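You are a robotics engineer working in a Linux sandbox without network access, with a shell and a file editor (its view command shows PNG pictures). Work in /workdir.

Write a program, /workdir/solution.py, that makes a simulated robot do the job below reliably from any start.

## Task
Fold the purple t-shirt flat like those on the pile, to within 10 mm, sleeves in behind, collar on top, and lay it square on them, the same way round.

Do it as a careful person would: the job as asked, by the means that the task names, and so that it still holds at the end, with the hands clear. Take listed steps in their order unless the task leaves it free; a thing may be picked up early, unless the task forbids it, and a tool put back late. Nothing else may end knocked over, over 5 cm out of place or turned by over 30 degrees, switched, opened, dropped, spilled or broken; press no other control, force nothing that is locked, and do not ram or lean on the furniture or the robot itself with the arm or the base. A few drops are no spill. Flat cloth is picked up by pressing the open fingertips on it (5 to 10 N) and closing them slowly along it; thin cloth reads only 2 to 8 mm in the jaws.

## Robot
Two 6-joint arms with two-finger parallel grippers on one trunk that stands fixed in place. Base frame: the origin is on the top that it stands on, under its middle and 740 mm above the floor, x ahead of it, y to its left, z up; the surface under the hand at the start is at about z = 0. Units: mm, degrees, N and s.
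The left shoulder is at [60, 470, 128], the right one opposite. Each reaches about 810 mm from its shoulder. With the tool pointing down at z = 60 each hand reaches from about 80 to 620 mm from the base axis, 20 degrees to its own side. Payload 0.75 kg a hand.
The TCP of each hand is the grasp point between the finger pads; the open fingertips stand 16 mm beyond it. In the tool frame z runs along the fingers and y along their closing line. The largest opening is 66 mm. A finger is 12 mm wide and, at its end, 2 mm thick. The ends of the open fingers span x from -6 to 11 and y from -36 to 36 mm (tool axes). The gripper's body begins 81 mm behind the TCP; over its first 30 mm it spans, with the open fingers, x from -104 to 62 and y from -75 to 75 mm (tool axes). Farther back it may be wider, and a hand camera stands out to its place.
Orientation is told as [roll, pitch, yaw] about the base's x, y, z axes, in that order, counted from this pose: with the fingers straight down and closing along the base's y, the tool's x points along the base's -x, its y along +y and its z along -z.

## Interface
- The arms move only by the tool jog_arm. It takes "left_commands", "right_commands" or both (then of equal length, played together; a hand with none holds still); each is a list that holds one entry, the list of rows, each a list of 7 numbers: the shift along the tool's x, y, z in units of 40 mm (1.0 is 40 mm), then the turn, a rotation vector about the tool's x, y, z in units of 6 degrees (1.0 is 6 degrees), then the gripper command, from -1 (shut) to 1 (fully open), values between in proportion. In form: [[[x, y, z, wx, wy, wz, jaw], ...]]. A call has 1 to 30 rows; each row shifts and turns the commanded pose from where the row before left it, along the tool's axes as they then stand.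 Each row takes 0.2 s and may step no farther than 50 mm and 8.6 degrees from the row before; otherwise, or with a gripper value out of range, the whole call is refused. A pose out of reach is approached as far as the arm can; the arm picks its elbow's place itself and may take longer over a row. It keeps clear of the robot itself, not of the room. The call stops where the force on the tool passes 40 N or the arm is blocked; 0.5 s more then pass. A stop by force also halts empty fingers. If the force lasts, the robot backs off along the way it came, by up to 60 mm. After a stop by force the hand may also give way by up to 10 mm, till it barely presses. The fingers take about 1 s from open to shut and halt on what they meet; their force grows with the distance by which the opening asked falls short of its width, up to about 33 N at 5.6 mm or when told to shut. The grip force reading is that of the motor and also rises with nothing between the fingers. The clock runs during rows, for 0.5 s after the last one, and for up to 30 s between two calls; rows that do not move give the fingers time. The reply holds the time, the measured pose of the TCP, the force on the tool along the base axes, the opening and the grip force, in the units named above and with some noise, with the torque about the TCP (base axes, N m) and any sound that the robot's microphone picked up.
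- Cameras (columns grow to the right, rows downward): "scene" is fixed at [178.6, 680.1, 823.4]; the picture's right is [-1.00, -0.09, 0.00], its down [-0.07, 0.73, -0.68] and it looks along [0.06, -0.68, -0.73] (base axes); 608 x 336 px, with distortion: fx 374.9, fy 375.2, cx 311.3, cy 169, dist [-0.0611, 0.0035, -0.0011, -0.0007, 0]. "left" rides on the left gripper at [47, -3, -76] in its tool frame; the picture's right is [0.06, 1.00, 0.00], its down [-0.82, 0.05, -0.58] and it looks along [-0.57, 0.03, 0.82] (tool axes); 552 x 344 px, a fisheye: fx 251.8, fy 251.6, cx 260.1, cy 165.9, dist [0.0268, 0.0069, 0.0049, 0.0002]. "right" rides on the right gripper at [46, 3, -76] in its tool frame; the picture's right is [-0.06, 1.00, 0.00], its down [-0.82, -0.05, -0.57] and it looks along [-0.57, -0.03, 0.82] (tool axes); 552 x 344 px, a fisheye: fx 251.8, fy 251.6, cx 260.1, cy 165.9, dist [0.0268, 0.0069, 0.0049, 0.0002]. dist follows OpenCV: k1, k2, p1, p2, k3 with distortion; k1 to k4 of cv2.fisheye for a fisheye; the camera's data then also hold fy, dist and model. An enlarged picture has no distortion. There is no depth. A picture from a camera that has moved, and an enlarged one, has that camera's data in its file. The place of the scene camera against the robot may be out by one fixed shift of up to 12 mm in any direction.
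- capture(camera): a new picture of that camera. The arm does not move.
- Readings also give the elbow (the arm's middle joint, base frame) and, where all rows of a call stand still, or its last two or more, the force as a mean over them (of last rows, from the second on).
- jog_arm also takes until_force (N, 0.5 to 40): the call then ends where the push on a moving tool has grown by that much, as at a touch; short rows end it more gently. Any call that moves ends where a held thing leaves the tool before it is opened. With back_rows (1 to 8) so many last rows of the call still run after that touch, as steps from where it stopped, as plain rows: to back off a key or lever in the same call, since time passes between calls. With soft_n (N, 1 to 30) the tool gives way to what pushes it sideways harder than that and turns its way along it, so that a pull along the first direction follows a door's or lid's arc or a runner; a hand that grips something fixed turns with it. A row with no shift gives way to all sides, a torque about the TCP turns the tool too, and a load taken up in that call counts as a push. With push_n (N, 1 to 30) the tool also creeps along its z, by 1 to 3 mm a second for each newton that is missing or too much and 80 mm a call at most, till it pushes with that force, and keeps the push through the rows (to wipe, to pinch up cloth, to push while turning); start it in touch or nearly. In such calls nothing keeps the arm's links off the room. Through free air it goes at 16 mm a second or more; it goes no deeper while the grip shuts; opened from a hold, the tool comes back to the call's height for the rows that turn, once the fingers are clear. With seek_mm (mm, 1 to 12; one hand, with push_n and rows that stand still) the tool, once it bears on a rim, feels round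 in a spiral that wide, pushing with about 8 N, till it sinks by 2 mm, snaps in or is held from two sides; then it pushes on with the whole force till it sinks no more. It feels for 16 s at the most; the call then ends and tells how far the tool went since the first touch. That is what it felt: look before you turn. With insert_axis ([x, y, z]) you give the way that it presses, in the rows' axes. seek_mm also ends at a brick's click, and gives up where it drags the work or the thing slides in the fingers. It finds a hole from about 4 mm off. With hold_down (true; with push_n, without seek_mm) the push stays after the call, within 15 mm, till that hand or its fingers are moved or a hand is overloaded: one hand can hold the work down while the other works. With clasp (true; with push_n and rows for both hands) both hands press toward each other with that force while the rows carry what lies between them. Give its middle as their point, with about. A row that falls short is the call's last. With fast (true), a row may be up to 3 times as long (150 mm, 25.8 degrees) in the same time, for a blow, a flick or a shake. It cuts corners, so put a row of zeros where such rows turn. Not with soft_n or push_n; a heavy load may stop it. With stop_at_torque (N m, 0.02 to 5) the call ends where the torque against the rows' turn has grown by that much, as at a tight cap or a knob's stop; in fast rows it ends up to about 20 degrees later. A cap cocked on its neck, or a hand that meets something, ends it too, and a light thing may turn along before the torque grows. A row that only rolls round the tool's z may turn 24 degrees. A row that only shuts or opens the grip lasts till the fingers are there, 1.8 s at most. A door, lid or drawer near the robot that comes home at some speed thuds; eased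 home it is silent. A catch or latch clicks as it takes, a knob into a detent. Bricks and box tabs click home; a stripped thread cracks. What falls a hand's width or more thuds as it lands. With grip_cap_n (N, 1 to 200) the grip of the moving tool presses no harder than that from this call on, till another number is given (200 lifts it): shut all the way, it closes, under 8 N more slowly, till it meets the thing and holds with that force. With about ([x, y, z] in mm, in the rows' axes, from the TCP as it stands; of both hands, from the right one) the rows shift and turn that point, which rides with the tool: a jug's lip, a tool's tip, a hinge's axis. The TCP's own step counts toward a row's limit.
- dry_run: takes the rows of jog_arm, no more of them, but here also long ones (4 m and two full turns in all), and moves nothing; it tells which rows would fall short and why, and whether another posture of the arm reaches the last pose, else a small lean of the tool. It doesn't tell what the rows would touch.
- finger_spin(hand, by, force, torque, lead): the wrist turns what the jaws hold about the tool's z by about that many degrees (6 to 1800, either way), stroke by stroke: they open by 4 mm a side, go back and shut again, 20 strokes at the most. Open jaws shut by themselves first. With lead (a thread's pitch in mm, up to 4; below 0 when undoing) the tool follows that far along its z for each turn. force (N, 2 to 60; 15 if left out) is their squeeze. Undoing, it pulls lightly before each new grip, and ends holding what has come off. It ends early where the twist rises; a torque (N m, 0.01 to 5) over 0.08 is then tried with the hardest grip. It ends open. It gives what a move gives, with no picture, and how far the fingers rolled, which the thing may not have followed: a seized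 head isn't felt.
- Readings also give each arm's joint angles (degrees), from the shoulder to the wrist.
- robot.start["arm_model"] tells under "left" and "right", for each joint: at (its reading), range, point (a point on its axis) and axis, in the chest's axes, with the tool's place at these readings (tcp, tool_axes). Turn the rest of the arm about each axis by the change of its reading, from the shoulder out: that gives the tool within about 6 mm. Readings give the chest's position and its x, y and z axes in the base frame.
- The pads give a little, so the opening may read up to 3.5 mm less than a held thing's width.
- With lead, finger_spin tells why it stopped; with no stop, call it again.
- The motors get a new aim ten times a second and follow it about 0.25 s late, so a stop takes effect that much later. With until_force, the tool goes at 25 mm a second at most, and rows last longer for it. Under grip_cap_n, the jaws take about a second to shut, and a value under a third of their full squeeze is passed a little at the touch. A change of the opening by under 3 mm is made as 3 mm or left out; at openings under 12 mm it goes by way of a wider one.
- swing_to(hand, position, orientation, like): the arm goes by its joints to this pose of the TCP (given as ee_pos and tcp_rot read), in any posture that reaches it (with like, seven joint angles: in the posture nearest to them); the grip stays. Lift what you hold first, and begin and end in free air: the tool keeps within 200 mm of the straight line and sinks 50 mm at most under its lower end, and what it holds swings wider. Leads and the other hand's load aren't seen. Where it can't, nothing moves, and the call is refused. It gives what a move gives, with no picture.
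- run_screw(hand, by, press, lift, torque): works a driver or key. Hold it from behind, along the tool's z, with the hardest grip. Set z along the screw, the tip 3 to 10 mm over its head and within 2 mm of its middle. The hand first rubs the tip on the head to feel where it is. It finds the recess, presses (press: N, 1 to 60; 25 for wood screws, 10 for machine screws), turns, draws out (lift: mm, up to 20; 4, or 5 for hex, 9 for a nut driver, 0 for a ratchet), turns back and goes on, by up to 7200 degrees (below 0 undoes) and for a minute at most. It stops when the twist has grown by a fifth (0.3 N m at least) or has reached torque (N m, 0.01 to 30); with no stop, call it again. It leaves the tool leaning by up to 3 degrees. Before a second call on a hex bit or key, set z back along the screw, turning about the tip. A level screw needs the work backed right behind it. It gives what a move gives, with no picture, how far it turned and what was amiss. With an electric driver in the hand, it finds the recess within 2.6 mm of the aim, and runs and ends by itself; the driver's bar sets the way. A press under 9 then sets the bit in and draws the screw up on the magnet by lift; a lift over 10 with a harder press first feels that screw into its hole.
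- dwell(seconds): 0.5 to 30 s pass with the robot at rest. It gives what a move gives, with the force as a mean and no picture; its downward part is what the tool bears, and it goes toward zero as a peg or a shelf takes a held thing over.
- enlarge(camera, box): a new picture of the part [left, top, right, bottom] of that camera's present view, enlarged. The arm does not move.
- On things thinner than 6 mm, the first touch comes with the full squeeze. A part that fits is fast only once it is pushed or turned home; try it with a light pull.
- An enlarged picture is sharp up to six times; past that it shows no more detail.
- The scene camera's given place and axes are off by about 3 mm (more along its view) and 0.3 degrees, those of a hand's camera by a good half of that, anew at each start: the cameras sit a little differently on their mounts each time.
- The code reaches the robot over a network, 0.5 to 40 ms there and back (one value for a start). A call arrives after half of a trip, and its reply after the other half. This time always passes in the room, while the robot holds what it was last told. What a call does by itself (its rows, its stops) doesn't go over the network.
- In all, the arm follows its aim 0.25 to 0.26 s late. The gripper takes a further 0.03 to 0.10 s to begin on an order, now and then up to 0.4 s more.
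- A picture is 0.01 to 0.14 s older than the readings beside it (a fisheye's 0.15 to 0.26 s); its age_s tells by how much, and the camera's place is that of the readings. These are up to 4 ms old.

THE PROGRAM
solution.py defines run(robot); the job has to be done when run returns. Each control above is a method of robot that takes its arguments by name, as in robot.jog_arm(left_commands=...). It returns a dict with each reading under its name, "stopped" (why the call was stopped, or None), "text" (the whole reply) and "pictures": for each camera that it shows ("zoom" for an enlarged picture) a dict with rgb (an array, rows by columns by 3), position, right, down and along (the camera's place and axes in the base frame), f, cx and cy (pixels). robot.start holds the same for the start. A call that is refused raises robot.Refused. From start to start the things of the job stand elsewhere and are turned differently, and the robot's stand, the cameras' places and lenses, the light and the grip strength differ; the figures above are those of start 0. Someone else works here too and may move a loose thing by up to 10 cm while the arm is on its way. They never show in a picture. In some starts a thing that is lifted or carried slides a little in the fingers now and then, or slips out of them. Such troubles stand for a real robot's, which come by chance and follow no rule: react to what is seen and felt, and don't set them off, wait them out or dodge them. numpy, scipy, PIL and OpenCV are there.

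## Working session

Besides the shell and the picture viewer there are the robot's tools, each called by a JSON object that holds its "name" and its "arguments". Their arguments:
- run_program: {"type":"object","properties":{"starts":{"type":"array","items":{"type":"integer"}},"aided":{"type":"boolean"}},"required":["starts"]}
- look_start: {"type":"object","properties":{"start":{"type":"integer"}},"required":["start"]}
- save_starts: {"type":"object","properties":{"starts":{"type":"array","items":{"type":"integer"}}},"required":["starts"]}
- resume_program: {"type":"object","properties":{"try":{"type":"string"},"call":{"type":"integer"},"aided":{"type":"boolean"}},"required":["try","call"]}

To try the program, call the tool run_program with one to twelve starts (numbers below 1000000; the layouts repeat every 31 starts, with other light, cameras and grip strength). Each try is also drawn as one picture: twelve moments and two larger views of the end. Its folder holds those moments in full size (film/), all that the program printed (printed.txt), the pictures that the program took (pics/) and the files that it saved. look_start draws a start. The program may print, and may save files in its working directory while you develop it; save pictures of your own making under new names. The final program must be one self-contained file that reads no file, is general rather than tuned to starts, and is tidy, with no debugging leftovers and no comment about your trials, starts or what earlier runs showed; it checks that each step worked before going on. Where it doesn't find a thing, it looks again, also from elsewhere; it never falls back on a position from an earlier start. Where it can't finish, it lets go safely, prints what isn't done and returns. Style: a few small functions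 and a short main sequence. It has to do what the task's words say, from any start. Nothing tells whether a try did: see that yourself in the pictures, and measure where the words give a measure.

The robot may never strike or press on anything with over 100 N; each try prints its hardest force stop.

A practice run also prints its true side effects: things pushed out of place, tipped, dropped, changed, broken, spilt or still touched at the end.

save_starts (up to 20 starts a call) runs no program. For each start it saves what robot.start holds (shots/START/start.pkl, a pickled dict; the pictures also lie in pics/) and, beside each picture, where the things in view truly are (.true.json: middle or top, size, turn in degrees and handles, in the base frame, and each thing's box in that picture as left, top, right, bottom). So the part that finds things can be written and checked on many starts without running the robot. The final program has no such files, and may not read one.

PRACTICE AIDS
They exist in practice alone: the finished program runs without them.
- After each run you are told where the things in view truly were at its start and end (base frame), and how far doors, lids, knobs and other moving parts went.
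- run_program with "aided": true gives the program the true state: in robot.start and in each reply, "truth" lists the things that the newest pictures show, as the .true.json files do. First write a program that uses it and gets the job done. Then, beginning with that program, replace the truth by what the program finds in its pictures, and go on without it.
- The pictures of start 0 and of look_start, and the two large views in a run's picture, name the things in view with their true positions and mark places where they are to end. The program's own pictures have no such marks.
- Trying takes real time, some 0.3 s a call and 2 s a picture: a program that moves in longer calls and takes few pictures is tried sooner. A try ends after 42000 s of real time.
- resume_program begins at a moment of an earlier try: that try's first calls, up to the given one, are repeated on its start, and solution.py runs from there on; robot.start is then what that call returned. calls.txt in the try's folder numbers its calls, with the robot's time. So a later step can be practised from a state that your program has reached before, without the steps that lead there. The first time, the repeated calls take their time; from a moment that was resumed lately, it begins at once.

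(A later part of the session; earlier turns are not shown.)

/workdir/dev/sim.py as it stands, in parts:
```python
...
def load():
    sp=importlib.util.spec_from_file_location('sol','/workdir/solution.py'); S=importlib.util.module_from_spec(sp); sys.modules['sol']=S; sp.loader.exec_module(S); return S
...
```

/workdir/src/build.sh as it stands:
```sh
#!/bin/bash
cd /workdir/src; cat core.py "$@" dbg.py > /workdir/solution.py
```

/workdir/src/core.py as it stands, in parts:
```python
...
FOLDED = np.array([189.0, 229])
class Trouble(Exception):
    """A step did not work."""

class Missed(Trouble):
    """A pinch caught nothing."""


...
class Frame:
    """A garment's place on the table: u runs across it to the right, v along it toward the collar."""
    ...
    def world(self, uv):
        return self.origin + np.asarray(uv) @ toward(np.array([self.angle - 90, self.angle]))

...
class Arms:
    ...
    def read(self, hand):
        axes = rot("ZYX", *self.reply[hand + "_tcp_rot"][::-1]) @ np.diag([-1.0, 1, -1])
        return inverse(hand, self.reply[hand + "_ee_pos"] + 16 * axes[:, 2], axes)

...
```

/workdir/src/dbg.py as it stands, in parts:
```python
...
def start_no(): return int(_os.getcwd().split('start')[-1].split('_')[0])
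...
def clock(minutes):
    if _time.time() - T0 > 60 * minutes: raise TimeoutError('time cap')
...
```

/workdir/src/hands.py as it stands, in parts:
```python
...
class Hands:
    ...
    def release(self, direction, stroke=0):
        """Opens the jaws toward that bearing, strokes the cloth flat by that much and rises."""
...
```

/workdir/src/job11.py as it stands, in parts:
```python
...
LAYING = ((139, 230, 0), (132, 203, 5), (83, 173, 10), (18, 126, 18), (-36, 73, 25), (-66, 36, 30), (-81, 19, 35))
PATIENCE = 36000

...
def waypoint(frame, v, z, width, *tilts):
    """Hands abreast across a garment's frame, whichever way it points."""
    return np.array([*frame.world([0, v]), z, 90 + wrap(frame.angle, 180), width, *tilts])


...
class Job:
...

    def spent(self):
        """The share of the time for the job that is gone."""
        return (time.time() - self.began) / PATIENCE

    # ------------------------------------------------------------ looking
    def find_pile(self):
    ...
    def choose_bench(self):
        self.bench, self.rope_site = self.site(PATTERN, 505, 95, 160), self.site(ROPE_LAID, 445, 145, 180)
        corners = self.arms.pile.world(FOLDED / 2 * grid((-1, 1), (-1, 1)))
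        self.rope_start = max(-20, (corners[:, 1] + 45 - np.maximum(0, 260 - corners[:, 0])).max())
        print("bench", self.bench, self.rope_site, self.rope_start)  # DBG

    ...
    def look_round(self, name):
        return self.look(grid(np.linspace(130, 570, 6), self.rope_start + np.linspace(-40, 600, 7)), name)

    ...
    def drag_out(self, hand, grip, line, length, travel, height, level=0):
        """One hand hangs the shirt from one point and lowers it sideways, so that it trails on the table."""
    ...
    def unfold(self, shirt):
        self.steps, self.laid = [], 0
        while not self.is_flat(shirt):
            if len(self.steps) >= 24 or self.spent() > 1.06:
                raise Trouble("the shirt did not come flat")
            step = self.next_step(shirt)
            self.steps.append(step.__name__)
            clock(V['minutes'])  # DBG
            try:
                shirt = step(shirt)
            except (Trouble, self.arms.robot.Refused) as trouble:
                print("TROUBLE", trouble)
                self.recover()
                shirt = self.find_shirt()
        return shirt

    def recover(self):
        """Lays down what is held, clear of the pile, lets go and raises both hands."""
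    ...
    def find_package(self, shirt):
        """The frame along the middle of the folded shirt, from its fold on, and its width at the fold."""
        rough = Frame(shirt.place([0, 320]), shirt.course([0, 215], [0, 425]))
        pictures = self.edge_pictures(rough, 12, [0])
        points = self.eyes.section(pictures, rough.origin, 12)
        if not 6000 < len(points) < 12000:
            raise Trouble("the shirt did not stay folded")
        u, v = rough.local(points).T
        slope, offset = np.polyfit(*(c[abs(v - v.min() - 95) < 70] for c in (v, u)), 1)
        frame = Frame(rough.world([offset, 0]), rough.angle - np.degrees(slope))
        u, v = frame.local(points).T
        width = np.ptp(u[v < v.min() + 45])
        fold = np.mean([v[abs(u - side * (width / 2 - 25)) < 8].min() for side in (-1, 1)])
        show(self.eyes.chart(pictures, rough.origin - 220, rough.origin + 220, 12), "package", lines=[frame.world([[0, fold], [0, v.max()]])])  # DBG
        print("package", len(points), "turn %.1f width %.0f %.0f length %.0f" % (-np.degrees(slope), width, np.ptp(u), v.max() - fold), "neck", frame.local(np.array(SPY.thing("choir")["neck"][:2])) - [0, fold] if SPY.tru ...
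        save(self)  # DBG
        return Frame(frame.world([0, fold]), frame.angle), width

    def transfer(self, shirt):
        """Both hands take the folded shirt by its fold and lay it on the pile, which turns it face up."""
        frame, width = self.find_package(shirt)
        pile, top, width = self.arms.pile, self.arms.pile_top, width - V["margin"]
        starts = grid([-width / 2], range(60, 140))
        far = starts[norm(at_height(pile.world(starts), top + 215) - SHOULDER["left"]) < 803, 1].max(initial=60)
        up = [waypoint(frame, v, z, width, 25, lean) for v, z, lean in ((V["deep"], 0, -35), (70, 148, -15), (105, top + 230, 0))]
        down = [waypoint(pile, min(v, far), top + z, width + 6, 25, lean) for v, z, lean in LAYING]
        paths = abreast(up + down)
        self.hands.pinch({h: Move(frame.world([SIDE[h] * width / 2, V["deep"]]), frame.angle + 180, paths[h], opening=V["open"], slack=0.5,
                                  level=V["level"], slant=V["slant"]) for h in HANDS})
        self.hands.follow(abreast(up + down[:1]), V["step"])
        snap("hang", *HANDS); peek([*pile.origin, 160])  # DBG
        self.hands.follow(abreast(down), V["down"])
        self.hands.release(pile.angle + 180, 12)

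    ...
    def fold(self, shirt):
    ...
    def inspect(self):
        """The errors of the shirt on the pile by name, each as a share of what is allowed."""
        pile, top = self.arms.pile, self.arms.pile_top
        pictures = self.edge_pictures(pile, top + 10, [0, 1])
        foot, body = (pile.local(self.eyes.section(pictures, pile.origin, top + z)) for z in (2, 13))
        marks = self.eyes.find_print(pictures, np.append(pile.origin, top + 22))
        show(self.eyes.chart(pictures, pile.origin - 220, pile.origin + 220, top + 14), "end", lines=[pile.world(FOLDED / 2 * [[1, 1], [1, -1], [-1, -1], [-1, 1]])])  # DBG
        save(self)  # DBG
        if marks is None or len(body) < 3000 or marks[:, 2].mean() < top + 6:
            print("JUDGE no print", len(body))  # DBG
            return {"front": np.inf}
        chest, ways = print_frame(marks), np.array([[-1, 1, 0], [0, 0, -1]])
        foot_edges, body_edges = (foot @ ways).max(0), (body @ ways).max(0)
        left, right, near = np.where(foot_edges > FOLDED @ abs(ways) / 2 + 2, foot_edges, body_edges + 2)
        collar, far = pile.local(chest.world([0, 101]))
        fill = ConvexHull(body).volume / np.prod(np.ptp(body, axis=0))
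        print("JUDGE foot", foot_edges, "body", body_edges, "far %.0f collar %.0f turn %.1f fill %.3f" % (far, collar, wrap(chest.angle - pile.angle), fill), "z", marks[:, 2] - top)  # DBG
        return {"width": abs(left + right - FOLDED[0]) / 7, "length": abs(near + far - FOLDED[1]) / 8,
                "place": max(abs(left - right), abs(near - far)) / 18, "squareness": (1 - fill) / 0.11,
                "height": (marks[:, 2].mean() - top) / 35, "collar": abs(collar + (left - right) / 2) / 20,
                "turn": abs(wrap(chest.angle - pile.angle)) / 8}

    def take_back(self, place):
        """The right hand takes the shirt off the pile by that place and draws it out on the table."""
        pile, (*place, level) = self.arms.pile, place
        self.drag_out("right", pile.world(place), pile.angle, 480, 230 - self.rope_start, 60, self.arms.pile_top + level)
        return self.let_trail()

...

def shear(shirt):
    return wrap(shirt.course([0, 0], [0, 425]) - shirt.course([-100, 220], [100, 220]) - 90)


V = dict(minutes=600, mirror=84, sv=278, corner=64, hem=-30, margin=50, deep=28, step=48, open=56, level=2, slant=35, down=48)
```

```bash
cd /workdir; cut -c1-230 runs/030_start12/log.txt | grep -v "snap\|take<"; cd dev; python3 hull.py 030 029/12 030/12 2>&1 | grep -v "dz -30\|dz 7\|dz 22"
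```

```text
Sun Jan  3 01:47:09 2027
{'minutes': 600, 'mirror': 84, 'sv': 278, 'corner': 64, 'hem': -30, 'margin': 50, 'deep': 28, 'step': 48, 'open': 56, 'level': 2, 'slant': 35, 'down': 48}
== chart 01_package after call 8 {'centre': [205.0, 197.0, 14.0], 'top_z': 43.0, 'own_corners': [[94.0, 216.0, 2.0], [103.0, 243.0, 8.0], [240.0, 245.0, 18.0], [185.0, 139.0, 11.0]], 'lies_open': 0.24, 'neck': [105.0, 217.0, 2.0]}
package 7975 turn 4.2 width 171 173 length 204 neck [ -9.8 178.3]
touch 70 {'left': (array([269., 245.]), 345, array([ 158., -227.,   81.,   38.,   42.,  -10.]), array([ -76.,   44.,   65.,  -49.,   24., -152.])), 'right': (array([236., 128.]), 345, array([ 207., -345.,   81.,   38.,   23.,   36
#9 touch<pinch<transfer<retry t=899.3 dt=7.5 real=4 | l p=[299, 288, 172] F=[-4, 2, -2] gap=58.4 | r p=[318, -11, 192] F=[-4, -5, -1] gap=56.7
#10 touch<pinch<transfer<retry t=901.5 dt=2.2 real=1 | l p=[308, 233, 62] F=[1, 0, 2] gap=55.6 | r p=[267, 113, 51] F=[-5, -8, 0] gap=56.7
#11 touch<pinch<transfer<retry t=902.8 dt=1.3 real=4 | l p=[304, 235, 24] F=[2, 0, 0] gap=55.6 | r p=[270, 117, 35] F=[0, 1, 2] gap=56.7
lag {'left': array([-1.5,  1.5, -0.2]), 'right': array([1.6, 0.7, 6.4])}
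#12 pinch<transfer<retry t=905.5 dt=2.7 real=26 | l p=[290, 239, 10] F=[8, -1, 16] gap=10.1 | r p=[264, 121, 17] F=[5, 4, 8] gap=8.0
#15 follow<transfer<retry t=911.0 dt=5.5 real=48 | l p=[351, -140, 310] F=[-4, 4, -3] gap=8.0 | r p=[408, -262, 311] F=[-7, 0, -3] gap=6.6
   off {'left': [-6.0, 1.0, 5.0], 'right': [-4.0, 4.0, 5.0]}
#19 follow<transfer<retry t=913.8 dt=2.8 real=30 | l p=[156, -221, 101] F=[-2, 3, 1] gap=8.0 | r p=[202, -352, 98] F=[0, 4, 2] gap=6.6
   off {'left': [3.0, 3.0, 8.0], 'right': [1.0, 0.0, 3.0]}
#22 rise<release<transfer<retry t=916.0 dt=2.2 real=20 | l p=[132, -236, 200] F=[1, 0, -2] gap=30.1 | r p=[172, -366, 215] F=[0, 0, -3] gap=30.4
== chart 02_end after call 40 {'centre': [237.0, -267.0, 79.0], 'top_z': 102.0, 'own_corners': [[319.0, -226.0, 73.0], [353.0, -264.0, 73.0], [222.0, -209.0, 76.0], [275.0, -313.0, 80.0]], 'lies_open': 0.25, 'neck': [348.0, -233.0
JUDGE foot [ 88.5  91.  118.5] body [ 86.7  90.8 118.6] far 105 collar 18 turn -5.0 fill 0.903 z [31.1 30.4 30.7]
ERRORS {'width': 1.08, 'length': 0.67, 'place': 0.74, 'squareness': 0.89, 'height': 0.88, 'collar': 0.81, 'turn': 0.63}
END Sun Jan  3 01:49:58 2027
12 01 cams [[71, -25, 396], [-141, -28, 440], [-73, -6, 376], [-33, -168, 489], [-2, 97, 382], [-22, -107, 422], [230, -13, 422], [-6, 177, 473]] neck [32. 90.] 2.0
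   dz 0 u [-87. 106.] v [-117.   99.] size [194. 217.] fill 0.70
   dz 13 u [-83. 104.] v [-115.   96.] size [188. 213.] fill 0.71
   dz 32 u [-73.  97.] v [-110.   83.] size [171. 195.] fill 0.72
12 02 cams [[79, -4, 372], [-37, 200, 384], [-219, 9, 483], [-71, -1, 366], [-5, -108, 419], [-14, 113, 418], [229, -26, 504], [-74, -299, 470]] neck [36. 87.] 2.0
   dz 0 u [-87. 108.] v [-121.   96.] size [196. 218.] fill 0.72
   dz 13 u [-81. 108.] v [-120.   95.] size [190. 215.] fill 0.71
   dz 32 u [-71. 100.] v [-108.   76.] size [172. 184.] fill 0.68
12 02 cams [[111, 1, 397], [-192, -12, 395], [-95, -11, 421], [9, -124, 406], [-4, -209, 466], [3, 74, 395], [267, 20, 375], [27, 168, 429]] neck [14. 92.] 2.0
   dz 0 u [-89.  91.] v [-118.  102.] size [180. 222.] fill 0.70
   dz 13 u [-87.  91.] v [-119.  100.] size [178. 220.] fill 0.69
   dz 32 u [-78.  84.] v [-113.   86.] size [164. 200.] fill 0.68
```

View /tmp/a.png

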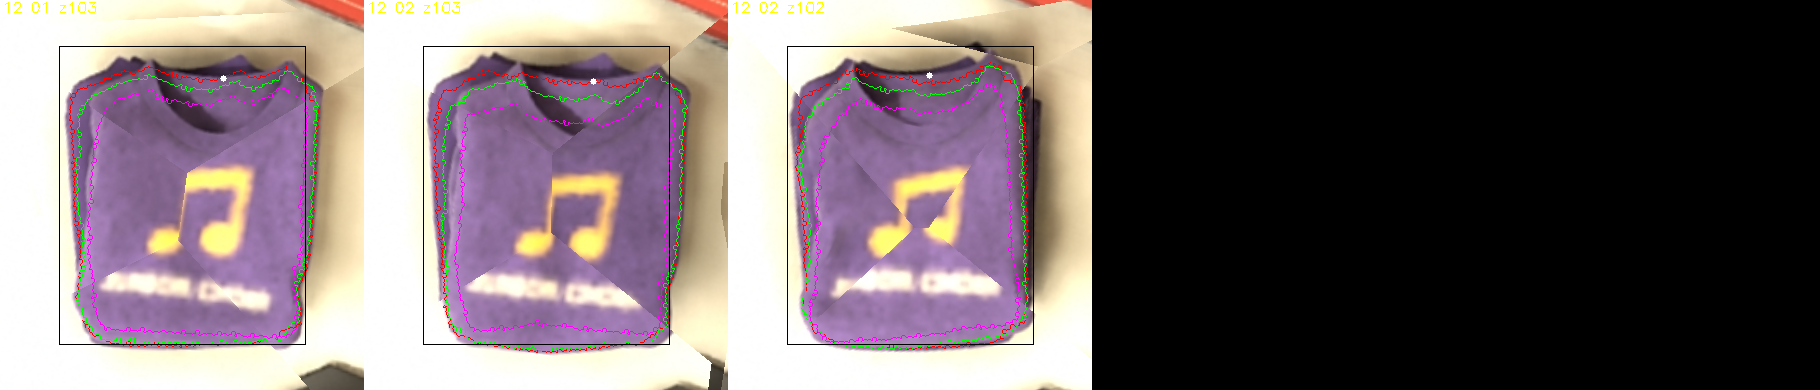

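```bash
cd /workdir/dev; python3 - <<'E'
import pickle,glob,numpy as np,sim
S=sim.load(); np.set_printoptions(precision=0,suppress=True)
for f in ['030_start12/c02_end.pkl','030_start12/c01_package.pkl','029_start12/c01_end.pkl','025_start12/c10_smooth.pkl']:
    c=pickle.load(open('/workdir/runs/'+f,'rb')); print(f,c['truth']); 
print(c['pile'])
E
```

```text
030_start12/c02_end.pkl {'name': 'purple choir t-shirt', 'centre': [237.0, -267.0, 79.0], 'corners': [[336.0, -178.0, 65.0], [128.0, -235.0, 96.0], [201.0, -378.0, 86.0], [380.0, -294.0, 76.0]], 'top_z': 102.0, 'own_corners': [[319.0, -226.0, 73.0], [353.0, -264.0, 73.0], [222.0, -209.0, 76.0], [275.0, -313.0, 80.0]], 'lies_open': 0.25, 'neck': [348.0, -233.0, 64.0]}
030_start12/c01_package.pkl {'name': 'purple choir t-shirt', 'centre': [205.0, 197.0, 14.0], 'corners': [[130.0, 293.0, 8.0], [72.0, 176.0, 15.0], [259.0, 94.0, 18.0], [305.0, 256.0, 12.0]], 'top_z': 43.0, 'own_corners': [[94.0, 216.0, 2.0], [103.0, 243.0, 8.0], [240.0, 245.0, 18.0], [185.0, 139.0, 11.0]], 'lies_open': 0.24, 'neck': [105.0, 217.0, 2.0]}
029_start12/c01_end.pkl {'name': 'purple choir t-shirt', 'centre': [242.0, -275.0, 79.0], 'corners': [[312.0, -169.0, 69.0], [131.0, -236.0, 80.0], [183.0, -374.0, 87.0], [373.0, -325.0, 75.0]], 'top_z': 103.0, 'own_corners': [[297.0, -225.0, 64.0], [356.0, -278.0, 69.0], [235.0, -217.0, 86.0], [278.0, -323.0, 79.0]], 'lies_open': 0.25, 'neck': [353.0, -250.0, 64.0]}
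025_start12/c10_smooth.pkl {'name': 'purple choir t-shirt', 'centre': [289.0, 162.0, 3.0], 'corners': [[275.0, 428.0, 6.0], [117.0, -20.0, 8.0], [445.0, -66.0, 8.0], [549.0, 220.0, 8.0]], 'top_z': 18.0, 'own_corners': [[549.0, 220.0, 8.0], [445.0, -66.0, 8.0], [121.0, -18.0, 1.0], [277.0, 424.0, 13.0]], 'lies_open': 0.95, 'neck': [104.0, 226.0, 2.0]}
{'name': 'folded purple t-shirt', 'centre': [257.0, -259.0, 52.0], 'size': [189.0, 229.0, 21.0], 'yaw': -67.0, 'tilt': 0, 'foot_top_z': [42.0, 62.0]}
```

```bash
cd /workdir/src; python3 - <<'E'
def rep(a,b):
    global s
    assert s.count(a)==1,(a,s.count(a))
    s=s.replace(a,b)
s=open('job11.py').read()
rep('"""The frame along the middle of the folded shirt, from its fold on, and its width at the fold."""','"""The frame along the middle of the folded shirt, from its fold on, its width at the fold and its length."""')
rep("return Frame(frame.world([0, fold]), frame.angle), width\n","return Frame(frame.world([0, fold]), frame.angle), width, v.max() - fold\n")
rep("frame, width = self.find_package(shirt)","frame, width, length = self.find_package(shirt)")
rep("down = [waypoint(pile, min(v, far), top + z, width + 6, 25, lean) for v, z, lean in LAYING]",
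    "down = [waypoint(pile, min(v + (217 - length) / 2, far), top + z, width + 6, 25, lean) for v, z, lean in LAYING]")
a=s.index("    def take_back"); b=s.index("def shear")
s=s[:a]+'''    def take_back(self, u, v, level):
        """The right hand takes the shirt off the pile by that place and draws it out on the table."""
        pile = self.arms.pile
        self.drag_out("right", pile.world([u, v]), pile.angle, 480, 230 - self.rope_start, 60, self.arms.pile_top + level)
        self.hands.release(90)

    def find_shirt(self):
        """The shirt on the table; it is fetched from the pile if the table shows too little of it."""
        for place in (None, (50, 55, 18), (50, 50, 8), (0, 0, 2), (-50, 40, 2), (50, -60, 2), (-50, -60, 2), (0, 70, 2)):
            try:
                if place:
                    self.take_back(*place)
                shirt = self.look_round("heap")
                if shirt.area > 18000:
                    return shirt
            except (Trouble, self.arms.robot.Refused) as trouble:
                print("TROUBLE", trouble)
                self.recover()
        raise Lost("the shirt was not found")

    def attempt(self):
        """Folds the shirt and lays it on the pile; gives the errors of the result, or None if it did not get there."""
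        self.choose_bench()
        try:
            self.fold(self.unfold(self.find_shirt()))
            return self.inspect()
        except (Trouble, self.arms.robot.Refused) as trouble:
            print("TROUBLE This attempt ends:", trouble)
            self.recover()


'''+s[b:]
rep('''            if len(self.steps) >= 24 or self.spent() > 1.06:
                raise Trouble("the shirt did not come flat")
''','''            if len(self.steps) >= 24 or self.time_left() < 0:
                raise Trouble("the shirt did not come flat")
''')
rep('''    def spent(self):
        """The share of the time for the job that is gone."""
        return (time.time() - self.began) / PATIENCE
''','''    def time_left(self):
        return self.began + PATIENCE - time.time()
''')
rep("PATIENCE = 36000","PATIENCE = 39000")
rep('"width": abs(left + right - FOLDED[0]) / 7, "length": abs(near + far - FOLDED[1]) / 8','"width": abs(left + right - 2 - FOLDED[0]) / 7, "length": abs(near + far - 2 - FOLDED[1]) / 8')
rep("mirror=84, sv=278, corner=64, hem=-30","mirror=89, sv=278, corner=66, hem=-20")
open('job11.py','w').write(s)
s=open('core.py').read()
rep('''class Missed(Trouble):''','''class Lost(Exception):
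    """The job cannot go on."""


class Missed(Trouble):''')
open('core.py','w').write(s)
E
cat > b2.py <<'E'


def job(robot):
    rng = np.random.default_rng(start_no() + 1000)
    V["minutes"] = 285
    j = Job(robot)
    j.find_pile()
    while True:
        for k, c in dict(mirror=(87, 91), corner=(64, 70), sv=(278, 288), margin=(42, 54), down=(48, 32), hem=(-16, -24)).items():
            V[k] = int(rng.choice(c))
        print("ATTEMPT", _time.ctime(), V)
        errors = j.attempt()
        print("ERRORS", errors and {k: round(float(v), 2) for k, v in errors.items()}, _time.ctime())
        clock(V["minutes"] - 35)
E
./build.sh hands.py job11.py b2.py; cd ../dev; for n in 0 3 11 2; do timeout 280 python3 sim.py $n > /tmp/sim$n.txt 2>&1 & done; sleep 100; for n in 0 3 11 2; do cat /tmp/sim$n.txt; grep -v "^#\|snap\|^lag\|   off" /tmp/m_start$n/log.txt | cut -c1-170 | head -60 | tail -42; done
```

```text
{'left': array([ 0. ,  0. ,  0. ,  1.1, -1.8, -3.7]), 'right': array([ 0. ,  0. ,  0. , -3.9,  2.5,  3.3])}
stretch 358.19361307478044 357.46739429157356
stretch 370 372.27668404900714
== chart 05_shoulders after call 115 {'centre': [145.0, 159.0, 30.0], 'top_z': 78.0, 'own_corners': [[108.0, 162.0, 2.0], [103.0, 220.0, 2.0], [94.0, 180.0, 23.0], [178.0
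shirt 2 [504.8 110. ] angle 161 shear 0 area 145688.0 neck 1.00 sh 1.00 1.00 hem 1.00 sides 1.00 1.00 all 1.00 sleeves 1.00 1.00 False
touch 5 {'left': (array([107., 144.]), -89, array([ 85., 144.,  40.,   0.,   0.,   0.]), array([-85.,   4., 120.,   0.,  56., -86.]))}
touch 36 {'left': (array([172., 330.]), 231, array([155., 344.,  40.,   0.,   0.,   0.]), array([-55.,  -5., 137.,   1.,  77., -16.]))}
== chart 06_smooth after call 128 {'centre': [145.0, 159.0, 30.0], 'top_z': 78.0, 'own_corners': [[108.0, 162.0, 2.0], [103.0, 220.0, 2.0], [94.0, 180.0, 23.0], [178.0, 1
shirt 3 [504.2 110.6] angle 161 shear -0 area 145516.0 neck 1.00 sh 1.00 1.00 hem 1.00 sides 1.00 1.00 all 1.00 sleeves 1.00 1.00 False
touch 8 {'left': (array([159.,  14.]), -109, array([242., 233.,  19.,   0., -10., -26.]), array([-35.,  -2., 137., -37.,  43.,  11.]))}
== chart 07_sleeve after call 141 {'centre': [145.0, 159.0, 30.0], 'top_z': 78.0, 'own_corners': [[108.0, 162.0, 2.0], [103.0, 220.0, 2.0], [94.0, 180.0, 23.0], [178.0, 1
shirt 3 [504.2 110.6] angle 161 shear -0 area 145732.0 neck 1.00 sh 1.00 1.00 hem 1.00 sides 1.00 1.00 all 1.00 sleeves 1.00 1.00 False
profile [[158, 158, 159, 158, 223, 220, 144], [158, 156, 157, 156, 221, 219, 146]]
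touch 32 {'left': (array([439.,  -9.]), -109, array([484., 113.,  17.,   0., -10., -26.]), array([-39.,  32.,  84.,  -4.,  42., -18.]))}
== chart 08_corner after call 152 {'centre': [145.0, 159.0, 30.0], 'top_z': 78.0, 'own_corners': [[108.0, 162.0, 2.0], [103.0, 220.0, 2.0], [94.0, 180.0, 23.0], [178.0, 1
shirt 2 [504.2 110.6] angle 161 shear -0 area 111736.0 neck 1.00 sh 0.17 1.00 hem 0.79 sides 0.00 1.00 all 0.61 sleeves 0.00 1.00 False
profile [[93, 92, 93, 92, 93, 93, 89], [158, 156, 157, 156, 221, 219, 146]]
touch 5 {'left': (array([292., 400.]), 71, array([218., 163.,  19.,   0.,   8.,  27.]), array([-72.,  22., 102.,  15.,  77., -59.]))}
== chart 09_sleeve after call 163 {'centre': [145.0, 159.0, 30.0], 'top_z': 78.0, 'own_corners': [[108.0, 162.0, 2.0], [103.0, 220.0, 2.0], [94.0, 180.0, 23.0], [178.0, 1
shirt 2 [504.2 110.6] angle 161 shear -0 area 111884.0 neck 1.00 sh 0.17 1.00 hem 0.79 sides 0.00 1.00 all 0.62 sleeves 0.00 1.00 False
profile [[93, 92, 91, 92, 92, 93, 89], [158, 158, 157, 158, 223, 219, 146]]
touch 44 {'left': (array([526., 245.]), 71, array([487., 121.,  25.,   0.,   8.,  27.]), array([-47.,  48.,  53.,  23.,  81., -33.]))}
== chart 10_corner after call 174 {'centre': [145.0, 159.0, 30.0], 'top_z': 78.0, 'own_corners': [[108.0, 162.0, 2.0], [103.0, 220.0, 2.0], [94.0, 180.0, 23.0], [178.0, 1
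shirt 2 [504.2 110.6] angle 161 shear -0 area 78124.0 neck 1.00 sh 0.17 0.17 hem 0.57 sides 0.00 0.00 all 0.23 sleeves 0.00 0.00 False
profile [[93, 92, 93, 92, 92, 93, 89], [92, 93, 92, 93, 91, 92, 89]]
half 93.0 -92.0 0.0 426.0 0.0
touch 111 {'left': (array([501., 189.]), -19, array([170., 309.,  29.,   0.,  26., -10.]), array([ -44.,  -19.,  148.,  -14.,   52., -106.])), 'right': (array([452.,  52.
pile Frame(origin=array([ 179.8, -184.4]), angle=np.float64(12.149583823355101)) [61.6 61.6 61.4] {'name': 'folded purple t-shirt', 'centre': [180.0, -184.0, 52.0], 'size
== chart 11_package after call 200 {'centre': [145.0, 159.0, 30.0], 'top_z': 78.0, 'own_corners': [[108.0, 162.0, 2.0], [103.0, 220.0, 2.0], [94.0, 180.0, 23.0], [178.0, 
package 9325 turn 0.0 width 181 181 length 221 neck [ -0.  154.1]
touch 69 {'left': (array([302., 248.]), 341, array([  85., -137.,   84.,   31.,   39.,  -17.]), array([-90.,  32.,  73.,  11.,  43., -18.])), 'right': (array([261., 128.]
== chart 12_end after call 230 {'centre': [145.0, 159.0, 30.0], 'top_z': 78.0, 'own_corners': [[108.0, 162.0, 2.0], [103.0, 220.0, 2.0], [94.0, 180.0, 23.0], [178.0, 168.
JUDGE no print 7654
ERRORS {'front': inf} Sun Jan  3 01:54:30 2027
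ATTEMPT Sun Jan  3 01:54:30 2027 {'minutes': 285, 'mirror': 87, 'sv': 288, 'corner': 64, 'hem': -16, 'margin': 54, 'deep': 28, 'step': 48, 'open': 56, 'level': 2, 'slant'
bench Frame(origin=array([505.,  95.]), angle=160) Frame(origin=array([445., 150.]), angle=180) -20
TROUBLE the shirt is not in view
touch 50 {'right': (array([ 244., -222.]), 12, array([345., 230.,  60.,   0.,   0.,   0.,   0.]), array([ 66.,  56.,  47.,  21.,  20., -52.]))}
Traceback (most recent call last):
  File "/workdir/solution.py", line 1264, in run
    try: job(SPY)
         ~~~^^^^^
  File "/workdir/solution.py", line 1222, in job
{'left': array([ 0. ,  0. ,  0. , -3.3, -2.1,  2.4]), 'right': array([ 0. ,  0. ,  0. ,  0.7, -3.2, -0.5])}
stretch 360.50334560364024 359.61039330679716
stretch 370 371.83431667810464
== chart 05_shoulders after call 114 {'centre': [233.0, 113.0, 30.0], 'top_z': 78.0, 'own_corners': [[197.0, 119.0, 2.0], [197.0, 177.0, 2.0], [184.0, 138.0, 23.0], [267.
shirt 2 [505.3 111. ] angle 161 shear 0 area 145928.0 neck 1.00 sh 1.00 1.00 hem 1.00 sides 1.00 1.00 all 1.00 sleeves 1.00 1.00 False
touch 5 {'left': (array([107., 140.]), -89, array([ 85., 140.,  40.,   0.,   0.,   0.]), array([-85.,   4., 120.,  -0.,  56., -86.]))}
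touch 47 {'left': (array([173., 333.]), 231, array([155., 347.,  40.,   0.,   0.,   0.]), array([-45.,   4., 132.,  -5.,  84.,  -4.]))}
== chart 06_smooth after call 127 {'centre': [233.0, 113.0, 30.0], 'top_z': 78.0, 'own_corners': [[197.0, 119.0, 2.0], [197.0, 177.0, 2.0], [184.0, 138.0, 23.0], [267.0, 
shirt 3 [505.2 109.6] angle 161 shear -0 area 145604.0 neck 1.00 sh 1.00 1.00 hem 1.00 sides 1.00 1.00 all 1.00 sleeves 1.00 1.00 False
touch 8 {'left': (array([160.,  14.]), -109, array([242., 231.,  19.,   0., -10., -26.]), array([-35.,  -1., 137., -37.,  43.,  11.]))}
== chart 07_sleeve after call 142 {'centre': [233.0, 113.0, 30.0], 'top_z': 78.0, 'own_corners': [[197.0, 119.0, 2.0], [197.0, 177.0, 2.0], [184.0, 138.0, 23.0], [267.0, 
shirt 4 [505.2 109.6] angle 161 shear -0 area 145688.0 neck 1.00 sh 1.00 1.00 hem 1.00 sides 1.00 1.00 all 0.99 sleeves 1.00 1.00 False
profile [[157, 157, 158, 157, 222, 221, 148], [157, 157, 158, 157, 221, 220, 149]]
touch 34 {'left': (array([440.,  -9.]), -109, array([489., 124.,  17.,   0., -10., -26.]), array([-37.,  32.,  85.,  -4.,  41., -16.]))}
== chart 08_corner after call 153 {'centre': [233.0, 113.0, 30.0], 'top_z': 78.0, 'own_corners': [[197.0, 119.0, 2.0], [197.0, 177.0, 2.0], [184.0, 138.0, 23.0], [267.0, 
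shirt 2 [505.2 109.6] angle 161 shear -0 area 111856.0 neck 1.00 sh 0.17 1.00 hem 0.79 sides 0.00 1.00 all 0.62 sleeves 0.00 1.00 False
profile [[92, 93, 92, 94, 93, 92, 89], [159, 159, 158, 157, 221, 222, 149]]
touch 5 {'left': (array([292., 399.]), 71, array([219., 162.,  19.,   0.,   8.,  27.]), array([-72.,  22., 102.,  15.,  77., -59.]))}
== chart 09_sleeve after call 164 {'centre': [233.0, 113.0, 30.0], 'top_z': 78.0, 'own_corners': [[197.0, 119.0, 2.0], [197.0, 177.0, 2.0], [184.0, 138.0, 23.0], [267.0, 
shirt 2 [505.2 109.6] angle 161 shear -0 area 111992.0 neck 1.00 sh 0.17 1.00 hem 0.79 sides 0.00 1.00 all 0.62 sleeves 0.00 1.00 False
profile [[94, 93, 92, 94, 93, 92, 89], [159, 157, 158, 157, 223, 220, 145]]
touch 49 {'left': (array([528., 245.]), 71, array([484., 109.,  25.,   0.,   9.,  27.]), array([-49.,  50.,  49.,  23.,  83., -33.]))}
== chart 10_corner after call 175 {'centre': [233.0, 113.0, 30.0], 'top_z': 78.0, 'own_corners': [[197.0, 119.0, 2.0], [197.0, 177.0, 2.0], [184.0, 138.0, 23.0], [267.0, 
shirt 2 [505.2 109.6] angle 161 shear -0 area 77964.0 neck 1.00 sh 0.17 0.17 hem 0.57 sides 0.00 0.00 all 0.23 sleeves 0.00 0.00 False
profile [[92, 91, 92, 91, 93, 92, 87], [93, 92, 93, 94, 92, 93, 88]]
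half 91.0 -93.0 0.5 425.0 1.0
touch 108 {'left': (array([500., 187.]), -19, array([172., 307.,  29.,   0.,  26., -10.]), array([ -44.,  -18.,  147.,  -14.,   52., -106.])), 'right': (array([452.,  51.
pile Frame(origin=array([ 239.9, -258.3]), angle=np.float64(-32.99444479074498)) [61.6 61.6 61.6] {'name': 'folded purple t-shirt', 'centre': [240.0, -258.0, 52.0], 'size
== chart 11_package after call 202 {'centre': [233.0, 113.0, 30.0], 'top_z': 78.0, 'own_corners': [[197.0, 119.0, 2.0], [197.0, 177.0, 2.0], [184.0, 138.0, 23.0], [267.0,
package 9245 turn 0.1 width 174 180 length 221 neck [-13.6  50.7]
touch 70 {'left': (array([303., 249.]), 341, array([ 208., -155.,   84.,  -14.,   16.,  -40.]), array([ -80.,   34.,   76.,   16.,   29., -148.])), 'right': (array([260.,
== chart 12_end after call 231 {'centre': [233.0, 113.0, 30.0], 'top_z': 78.0, 'own_corners': [[197.0, 119.0, 2.0], [197.0, 177.0, 2.0], [184.0, 138.0, 23.0], [267.0, 118
JUDGE no print 7295
ERRORS {'front': inf} Sun Jan  3 01:54:32 2027
ATTEMPT Sun Jan  3 01:54:32 2027 {'minutes': 285, 'mirror': 91, 'sv': 288, 'corner': 70, 'hem': -24, 'margin': 54, 'deep': 28, 'step': 48, 'open': 56, 'level': 2, 'slant'
bench Frame(origin=array([505.,  95.]), angle=160) Frame(origin=array([445., 145.]), angle=180) -20
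TROUBLE the shirt is not in view
touch 49 {'right': (array([ 259., -330.]), -33, array([345., 230.,  60.,   0.,   0.,   0.,   0.]), array([66., 56., 47., 21., 20., -7.]))}
Traceback (most recent call last):
  File "/workdir/solution.py", line 1264, in run
    try: job(SPY)
         ~~~^^^^^
  File "/workdir/solution.py", line 1222, in job
Traceback (most recent call last):
  File "/workdir/dev/sim.py", line 58, in <module>
    S=load(); m=Sim(n,S); S.run(m); print(m.d)
                ~~~^^^^^
  File "/workdir/dev/sim.py", line 13, in __init__
    t=max([t for t in s.start['truth'] if 'folded' in t['name']],key=lambda t:t['centre'][2]); s.pile=S.Frame(A(t['centre'][:2]),t['yaw']+90)
ValueError: max() iterable argument is empty
shirt 3 [620.9 242.4] angle -152 shear 1 area 77040.0 neck 1.00 sh 0.08 1.00 hem 0.00 sides 0.08 0.08 all 0.49 sleeves 0.85 1.00 False
touch 29 {'left': (array([244., 100.]), 98, array([345., 443., 125.,   0.,   0.,   0.,   0.]), array([ -5., -11., 119.,   0.,  72., -13.]))}
== chart 05_rope after call 106 {'centre': [169.0, 123.0, 30.0], 'top_z': 78.0, 'own_corners': [[140.0, 146.0, 2.0], [169.0, 197.0, 2.0], [138.0, 169.0, 23.0], [201.0, 11
touch 42 {'right': (array([477., -44.]), 230, array([200.,  -5., 340., -15.,   0.,   0.]), array([ 69.,  14.,  50.,   8.,  94., 126.]))}
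stretch 520 526.1352666936517
== chart 06_corners after call 124 {'centre': [169.0, 123.0, 30.0], 'top_z': 78.0, 'own_corners': [[140.0, 146.0, 2.0], [169.0, 197.0, 2.0], [138.0, 169.0, 23.0], [201.0,
shirt 3 [505.  110.2] angle 161 shear -0 area 145684.0 neck 1.00 sh 1.00 1.00 hem 1.00 sides 1.00 1.00 all 1.00 sleeves 1.00 1.00 False
touch 1008 {'left': (array([159.,  12.]), -109, array([240., 225.,  19.,   0., -10., -26.]), array([-37.,  -1., 137., -37.,  42.,  10.]))}
TROUBLE This attempt ends: the cloth is out of reach
ERRORS None Sun Jan  3 01:54:22 2027
ATTEMPT Sun Jan  3 01:54:22 2027 {'minutes': 285, 'mirror': 91, 'sv': 288, 'corner': 64, 'hem': -24, 'margin': 42, 'deep': 28, 'step': 48, 'open': 56, 'level': 2, 'slant'
bench Frame(origin=array([505., 130.]), angle=160) Frame(origin=array([445., 235.]), angle=180) 18.022628818428487
== chart 07_heap after call 132 {'centre': [169.0, 123.0, 30.0], 'top_z': 78.0, 'own_corners': [[140.0, 146.0, 2.0], [169.0, 197.0, 2.0], [138.0, 169.0, 23.0], [201.0, 11
shirt 3 [504.8 110.4] angle 161 shear 0 area 145500.0 neck 1.00 sh 1.00 1.00 hem 1.00 sides 1.00 1.00 all 1.00 sleeves 1.00 1.00 False
touch 1008 {'left': (array([159.,  12.]), -109, array([240., 225.,  19.,   0., -10., -26.]), array([-37.,  -1., 137., -37.,  42.,  10.]))}
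TROUBLE This attempt ends: the cloth is out of reach
ERRORS None Sun Jan  3 01:54:23 2027
ATTEMPT Sun Jan  3 01:54:23 2027 {'minutes': 285, 'mirror': 87, 'sv': 288, 'corner': 64, 'hem': -24, 'margin': 42, 'deep': 28, 'step': 48, 'open': 56, 'level': 2, 'slant'
bench Frame(origin=array([505., 130.]), angle=160) Frame(origin=array([445., 235.]), angle=180) 18.022628818428487
== chart 08_heap after call 138 {'centre': [169.0, 123.0, 30.0], 'top_z': 78.0, 'own_corners': [[140.0, 146.0, 2.0], [169.0, 197.0, 2.0], [138.0, 169.0, 23.0], [201.0, 11
shirt 2 [504.6 110.4] angle 161 shear 0 area 145484.0 neck 1.00 sh 1.00 1.00 hem 1.00 sides 1.00 1.00 all 0.99 sleeves 1.00 1.00 False
touch 1008 {'left': (array([160.,  13.]), -109, array([243., 232.,  19.,   0., -10., -26.]), array([-35.,  -1., 137., -37.,  43.,  11.]))}
TROUBLE This attempt ends: the cloth is out of reach
ERRORS None Sun Jan  3 01:54:25 2027
ATTEMPT Sun Jan  3 01:54:25 2027 {'minutes': 285, 'mirror': 91, 'sv': 278, 'corner': 64, 'hem': -16, 'margin': 54, 'deep': 28, 'step': 48, 'open': 56, 'level': 2, 'slant'
bench Frame(origin=array([505., 130.]), angle=160) Frame(origin=array([445., 235.]), angle=180) 18.022628818428487
== chart 09_heap after call 144 {'centre': [169.0, 123.0, 30.0], 'top_z': 78.0, 'own_corners': [[140.0, 146.0, 2.0], [169.0, 197.0, 2.0], [138.0, 169.0, 23.0], [201.0, 11
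shirt 2 [504.7 110.1] angle 161 shear 0 area 145708.0 neck 1.00 sh 1.00 1.00 hem 1.00 sides 1.00 1.00 all 1.00 sleeves 1.00 1.00 False
touch 1009 {'left': (array([159.,  12.]), -109, array([249., 222.,  19.,   0., -11., -26.]), array([-36.,   0., 135., -37.,  43.,  10.]))}
TROUBLE This attempt ends: the cloth is out of reach
ERRORS None Sun Jan  3 01:54:27 2027
ATTEMPT Sun Jan  3 01:54:27 2027 {'minutes': 285, 'mirror': 91, 'sv': 288, 'corner': 64, 'hem': -16, 'margin': 54, 'deep': 28, 'step': 48, 'open': 56, 'level': 2, 'slant'
bench Frame(origin=array([505., 130.]), angle=160) Frame(origin=array([445., 235.]), angle=180) 18.022628818428487
== chart 10_heap after call 150 {'centre': [169.0, 123.0, 30.0], 'top_z': 78.0, 'own_corners': [[140.0, 146.0, 2.0], [169.0, 197.0, 2.0], [138.0, 169.0, 23.0], [201.0, 11
shirt 2 [504.7 109.9] angle 161 shear 0 area 145696.0 neck 1.00 sh 1.00 1.00 hem 1.00 sides 1.00 1.00 all 1.00 sleeves 1.00 1.00 False
touch 1008 {'left': (array([159.,  12.]), -109, array([240., 226.,  19.,   0., -10., -26.]), array([-37.,  -1., 137., -37.,  42.,  10.]))}
TROUBLE This attempt ends: the cloth is out of reach
ERRORS None Sun Jan  3 01:54:28 2027
ATTEMPT Sun Jan  3 01:54:28 2027 {'minutes': 285, 'mirror': 91, 'sv': 278, 'corner': 64, 'hem': -24, 'margin': 42, 'deep': 28, 'step': 48, 'open': 56, 'level': 2, 'slant'
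bench Frame(origin=array([505., 130.]), angle=160) Frame(origin=array([445., 235.]), angle=180) 18.022628818428487
== chart 11_heap after call 158 {'centre': [169.0, 123.0, 30.0], 'top_z': 78.0, 'own_corners': [[140.0, 146.0, 2.0], [169.0, 197.0, 2.0], [138.0, 169.0, 23.0], [201.0, 11
shirt 3 [505.1 110.2] angle 161 shear 0 area 145552.0 neck 1.00 sh 1.00 1.00 hem 1.00 sides 0.97 1.00 all 0.99 sleeves 1.00 1.00 Falsegrep: /tmp/m_start11/log.txt: No such file or directory
```

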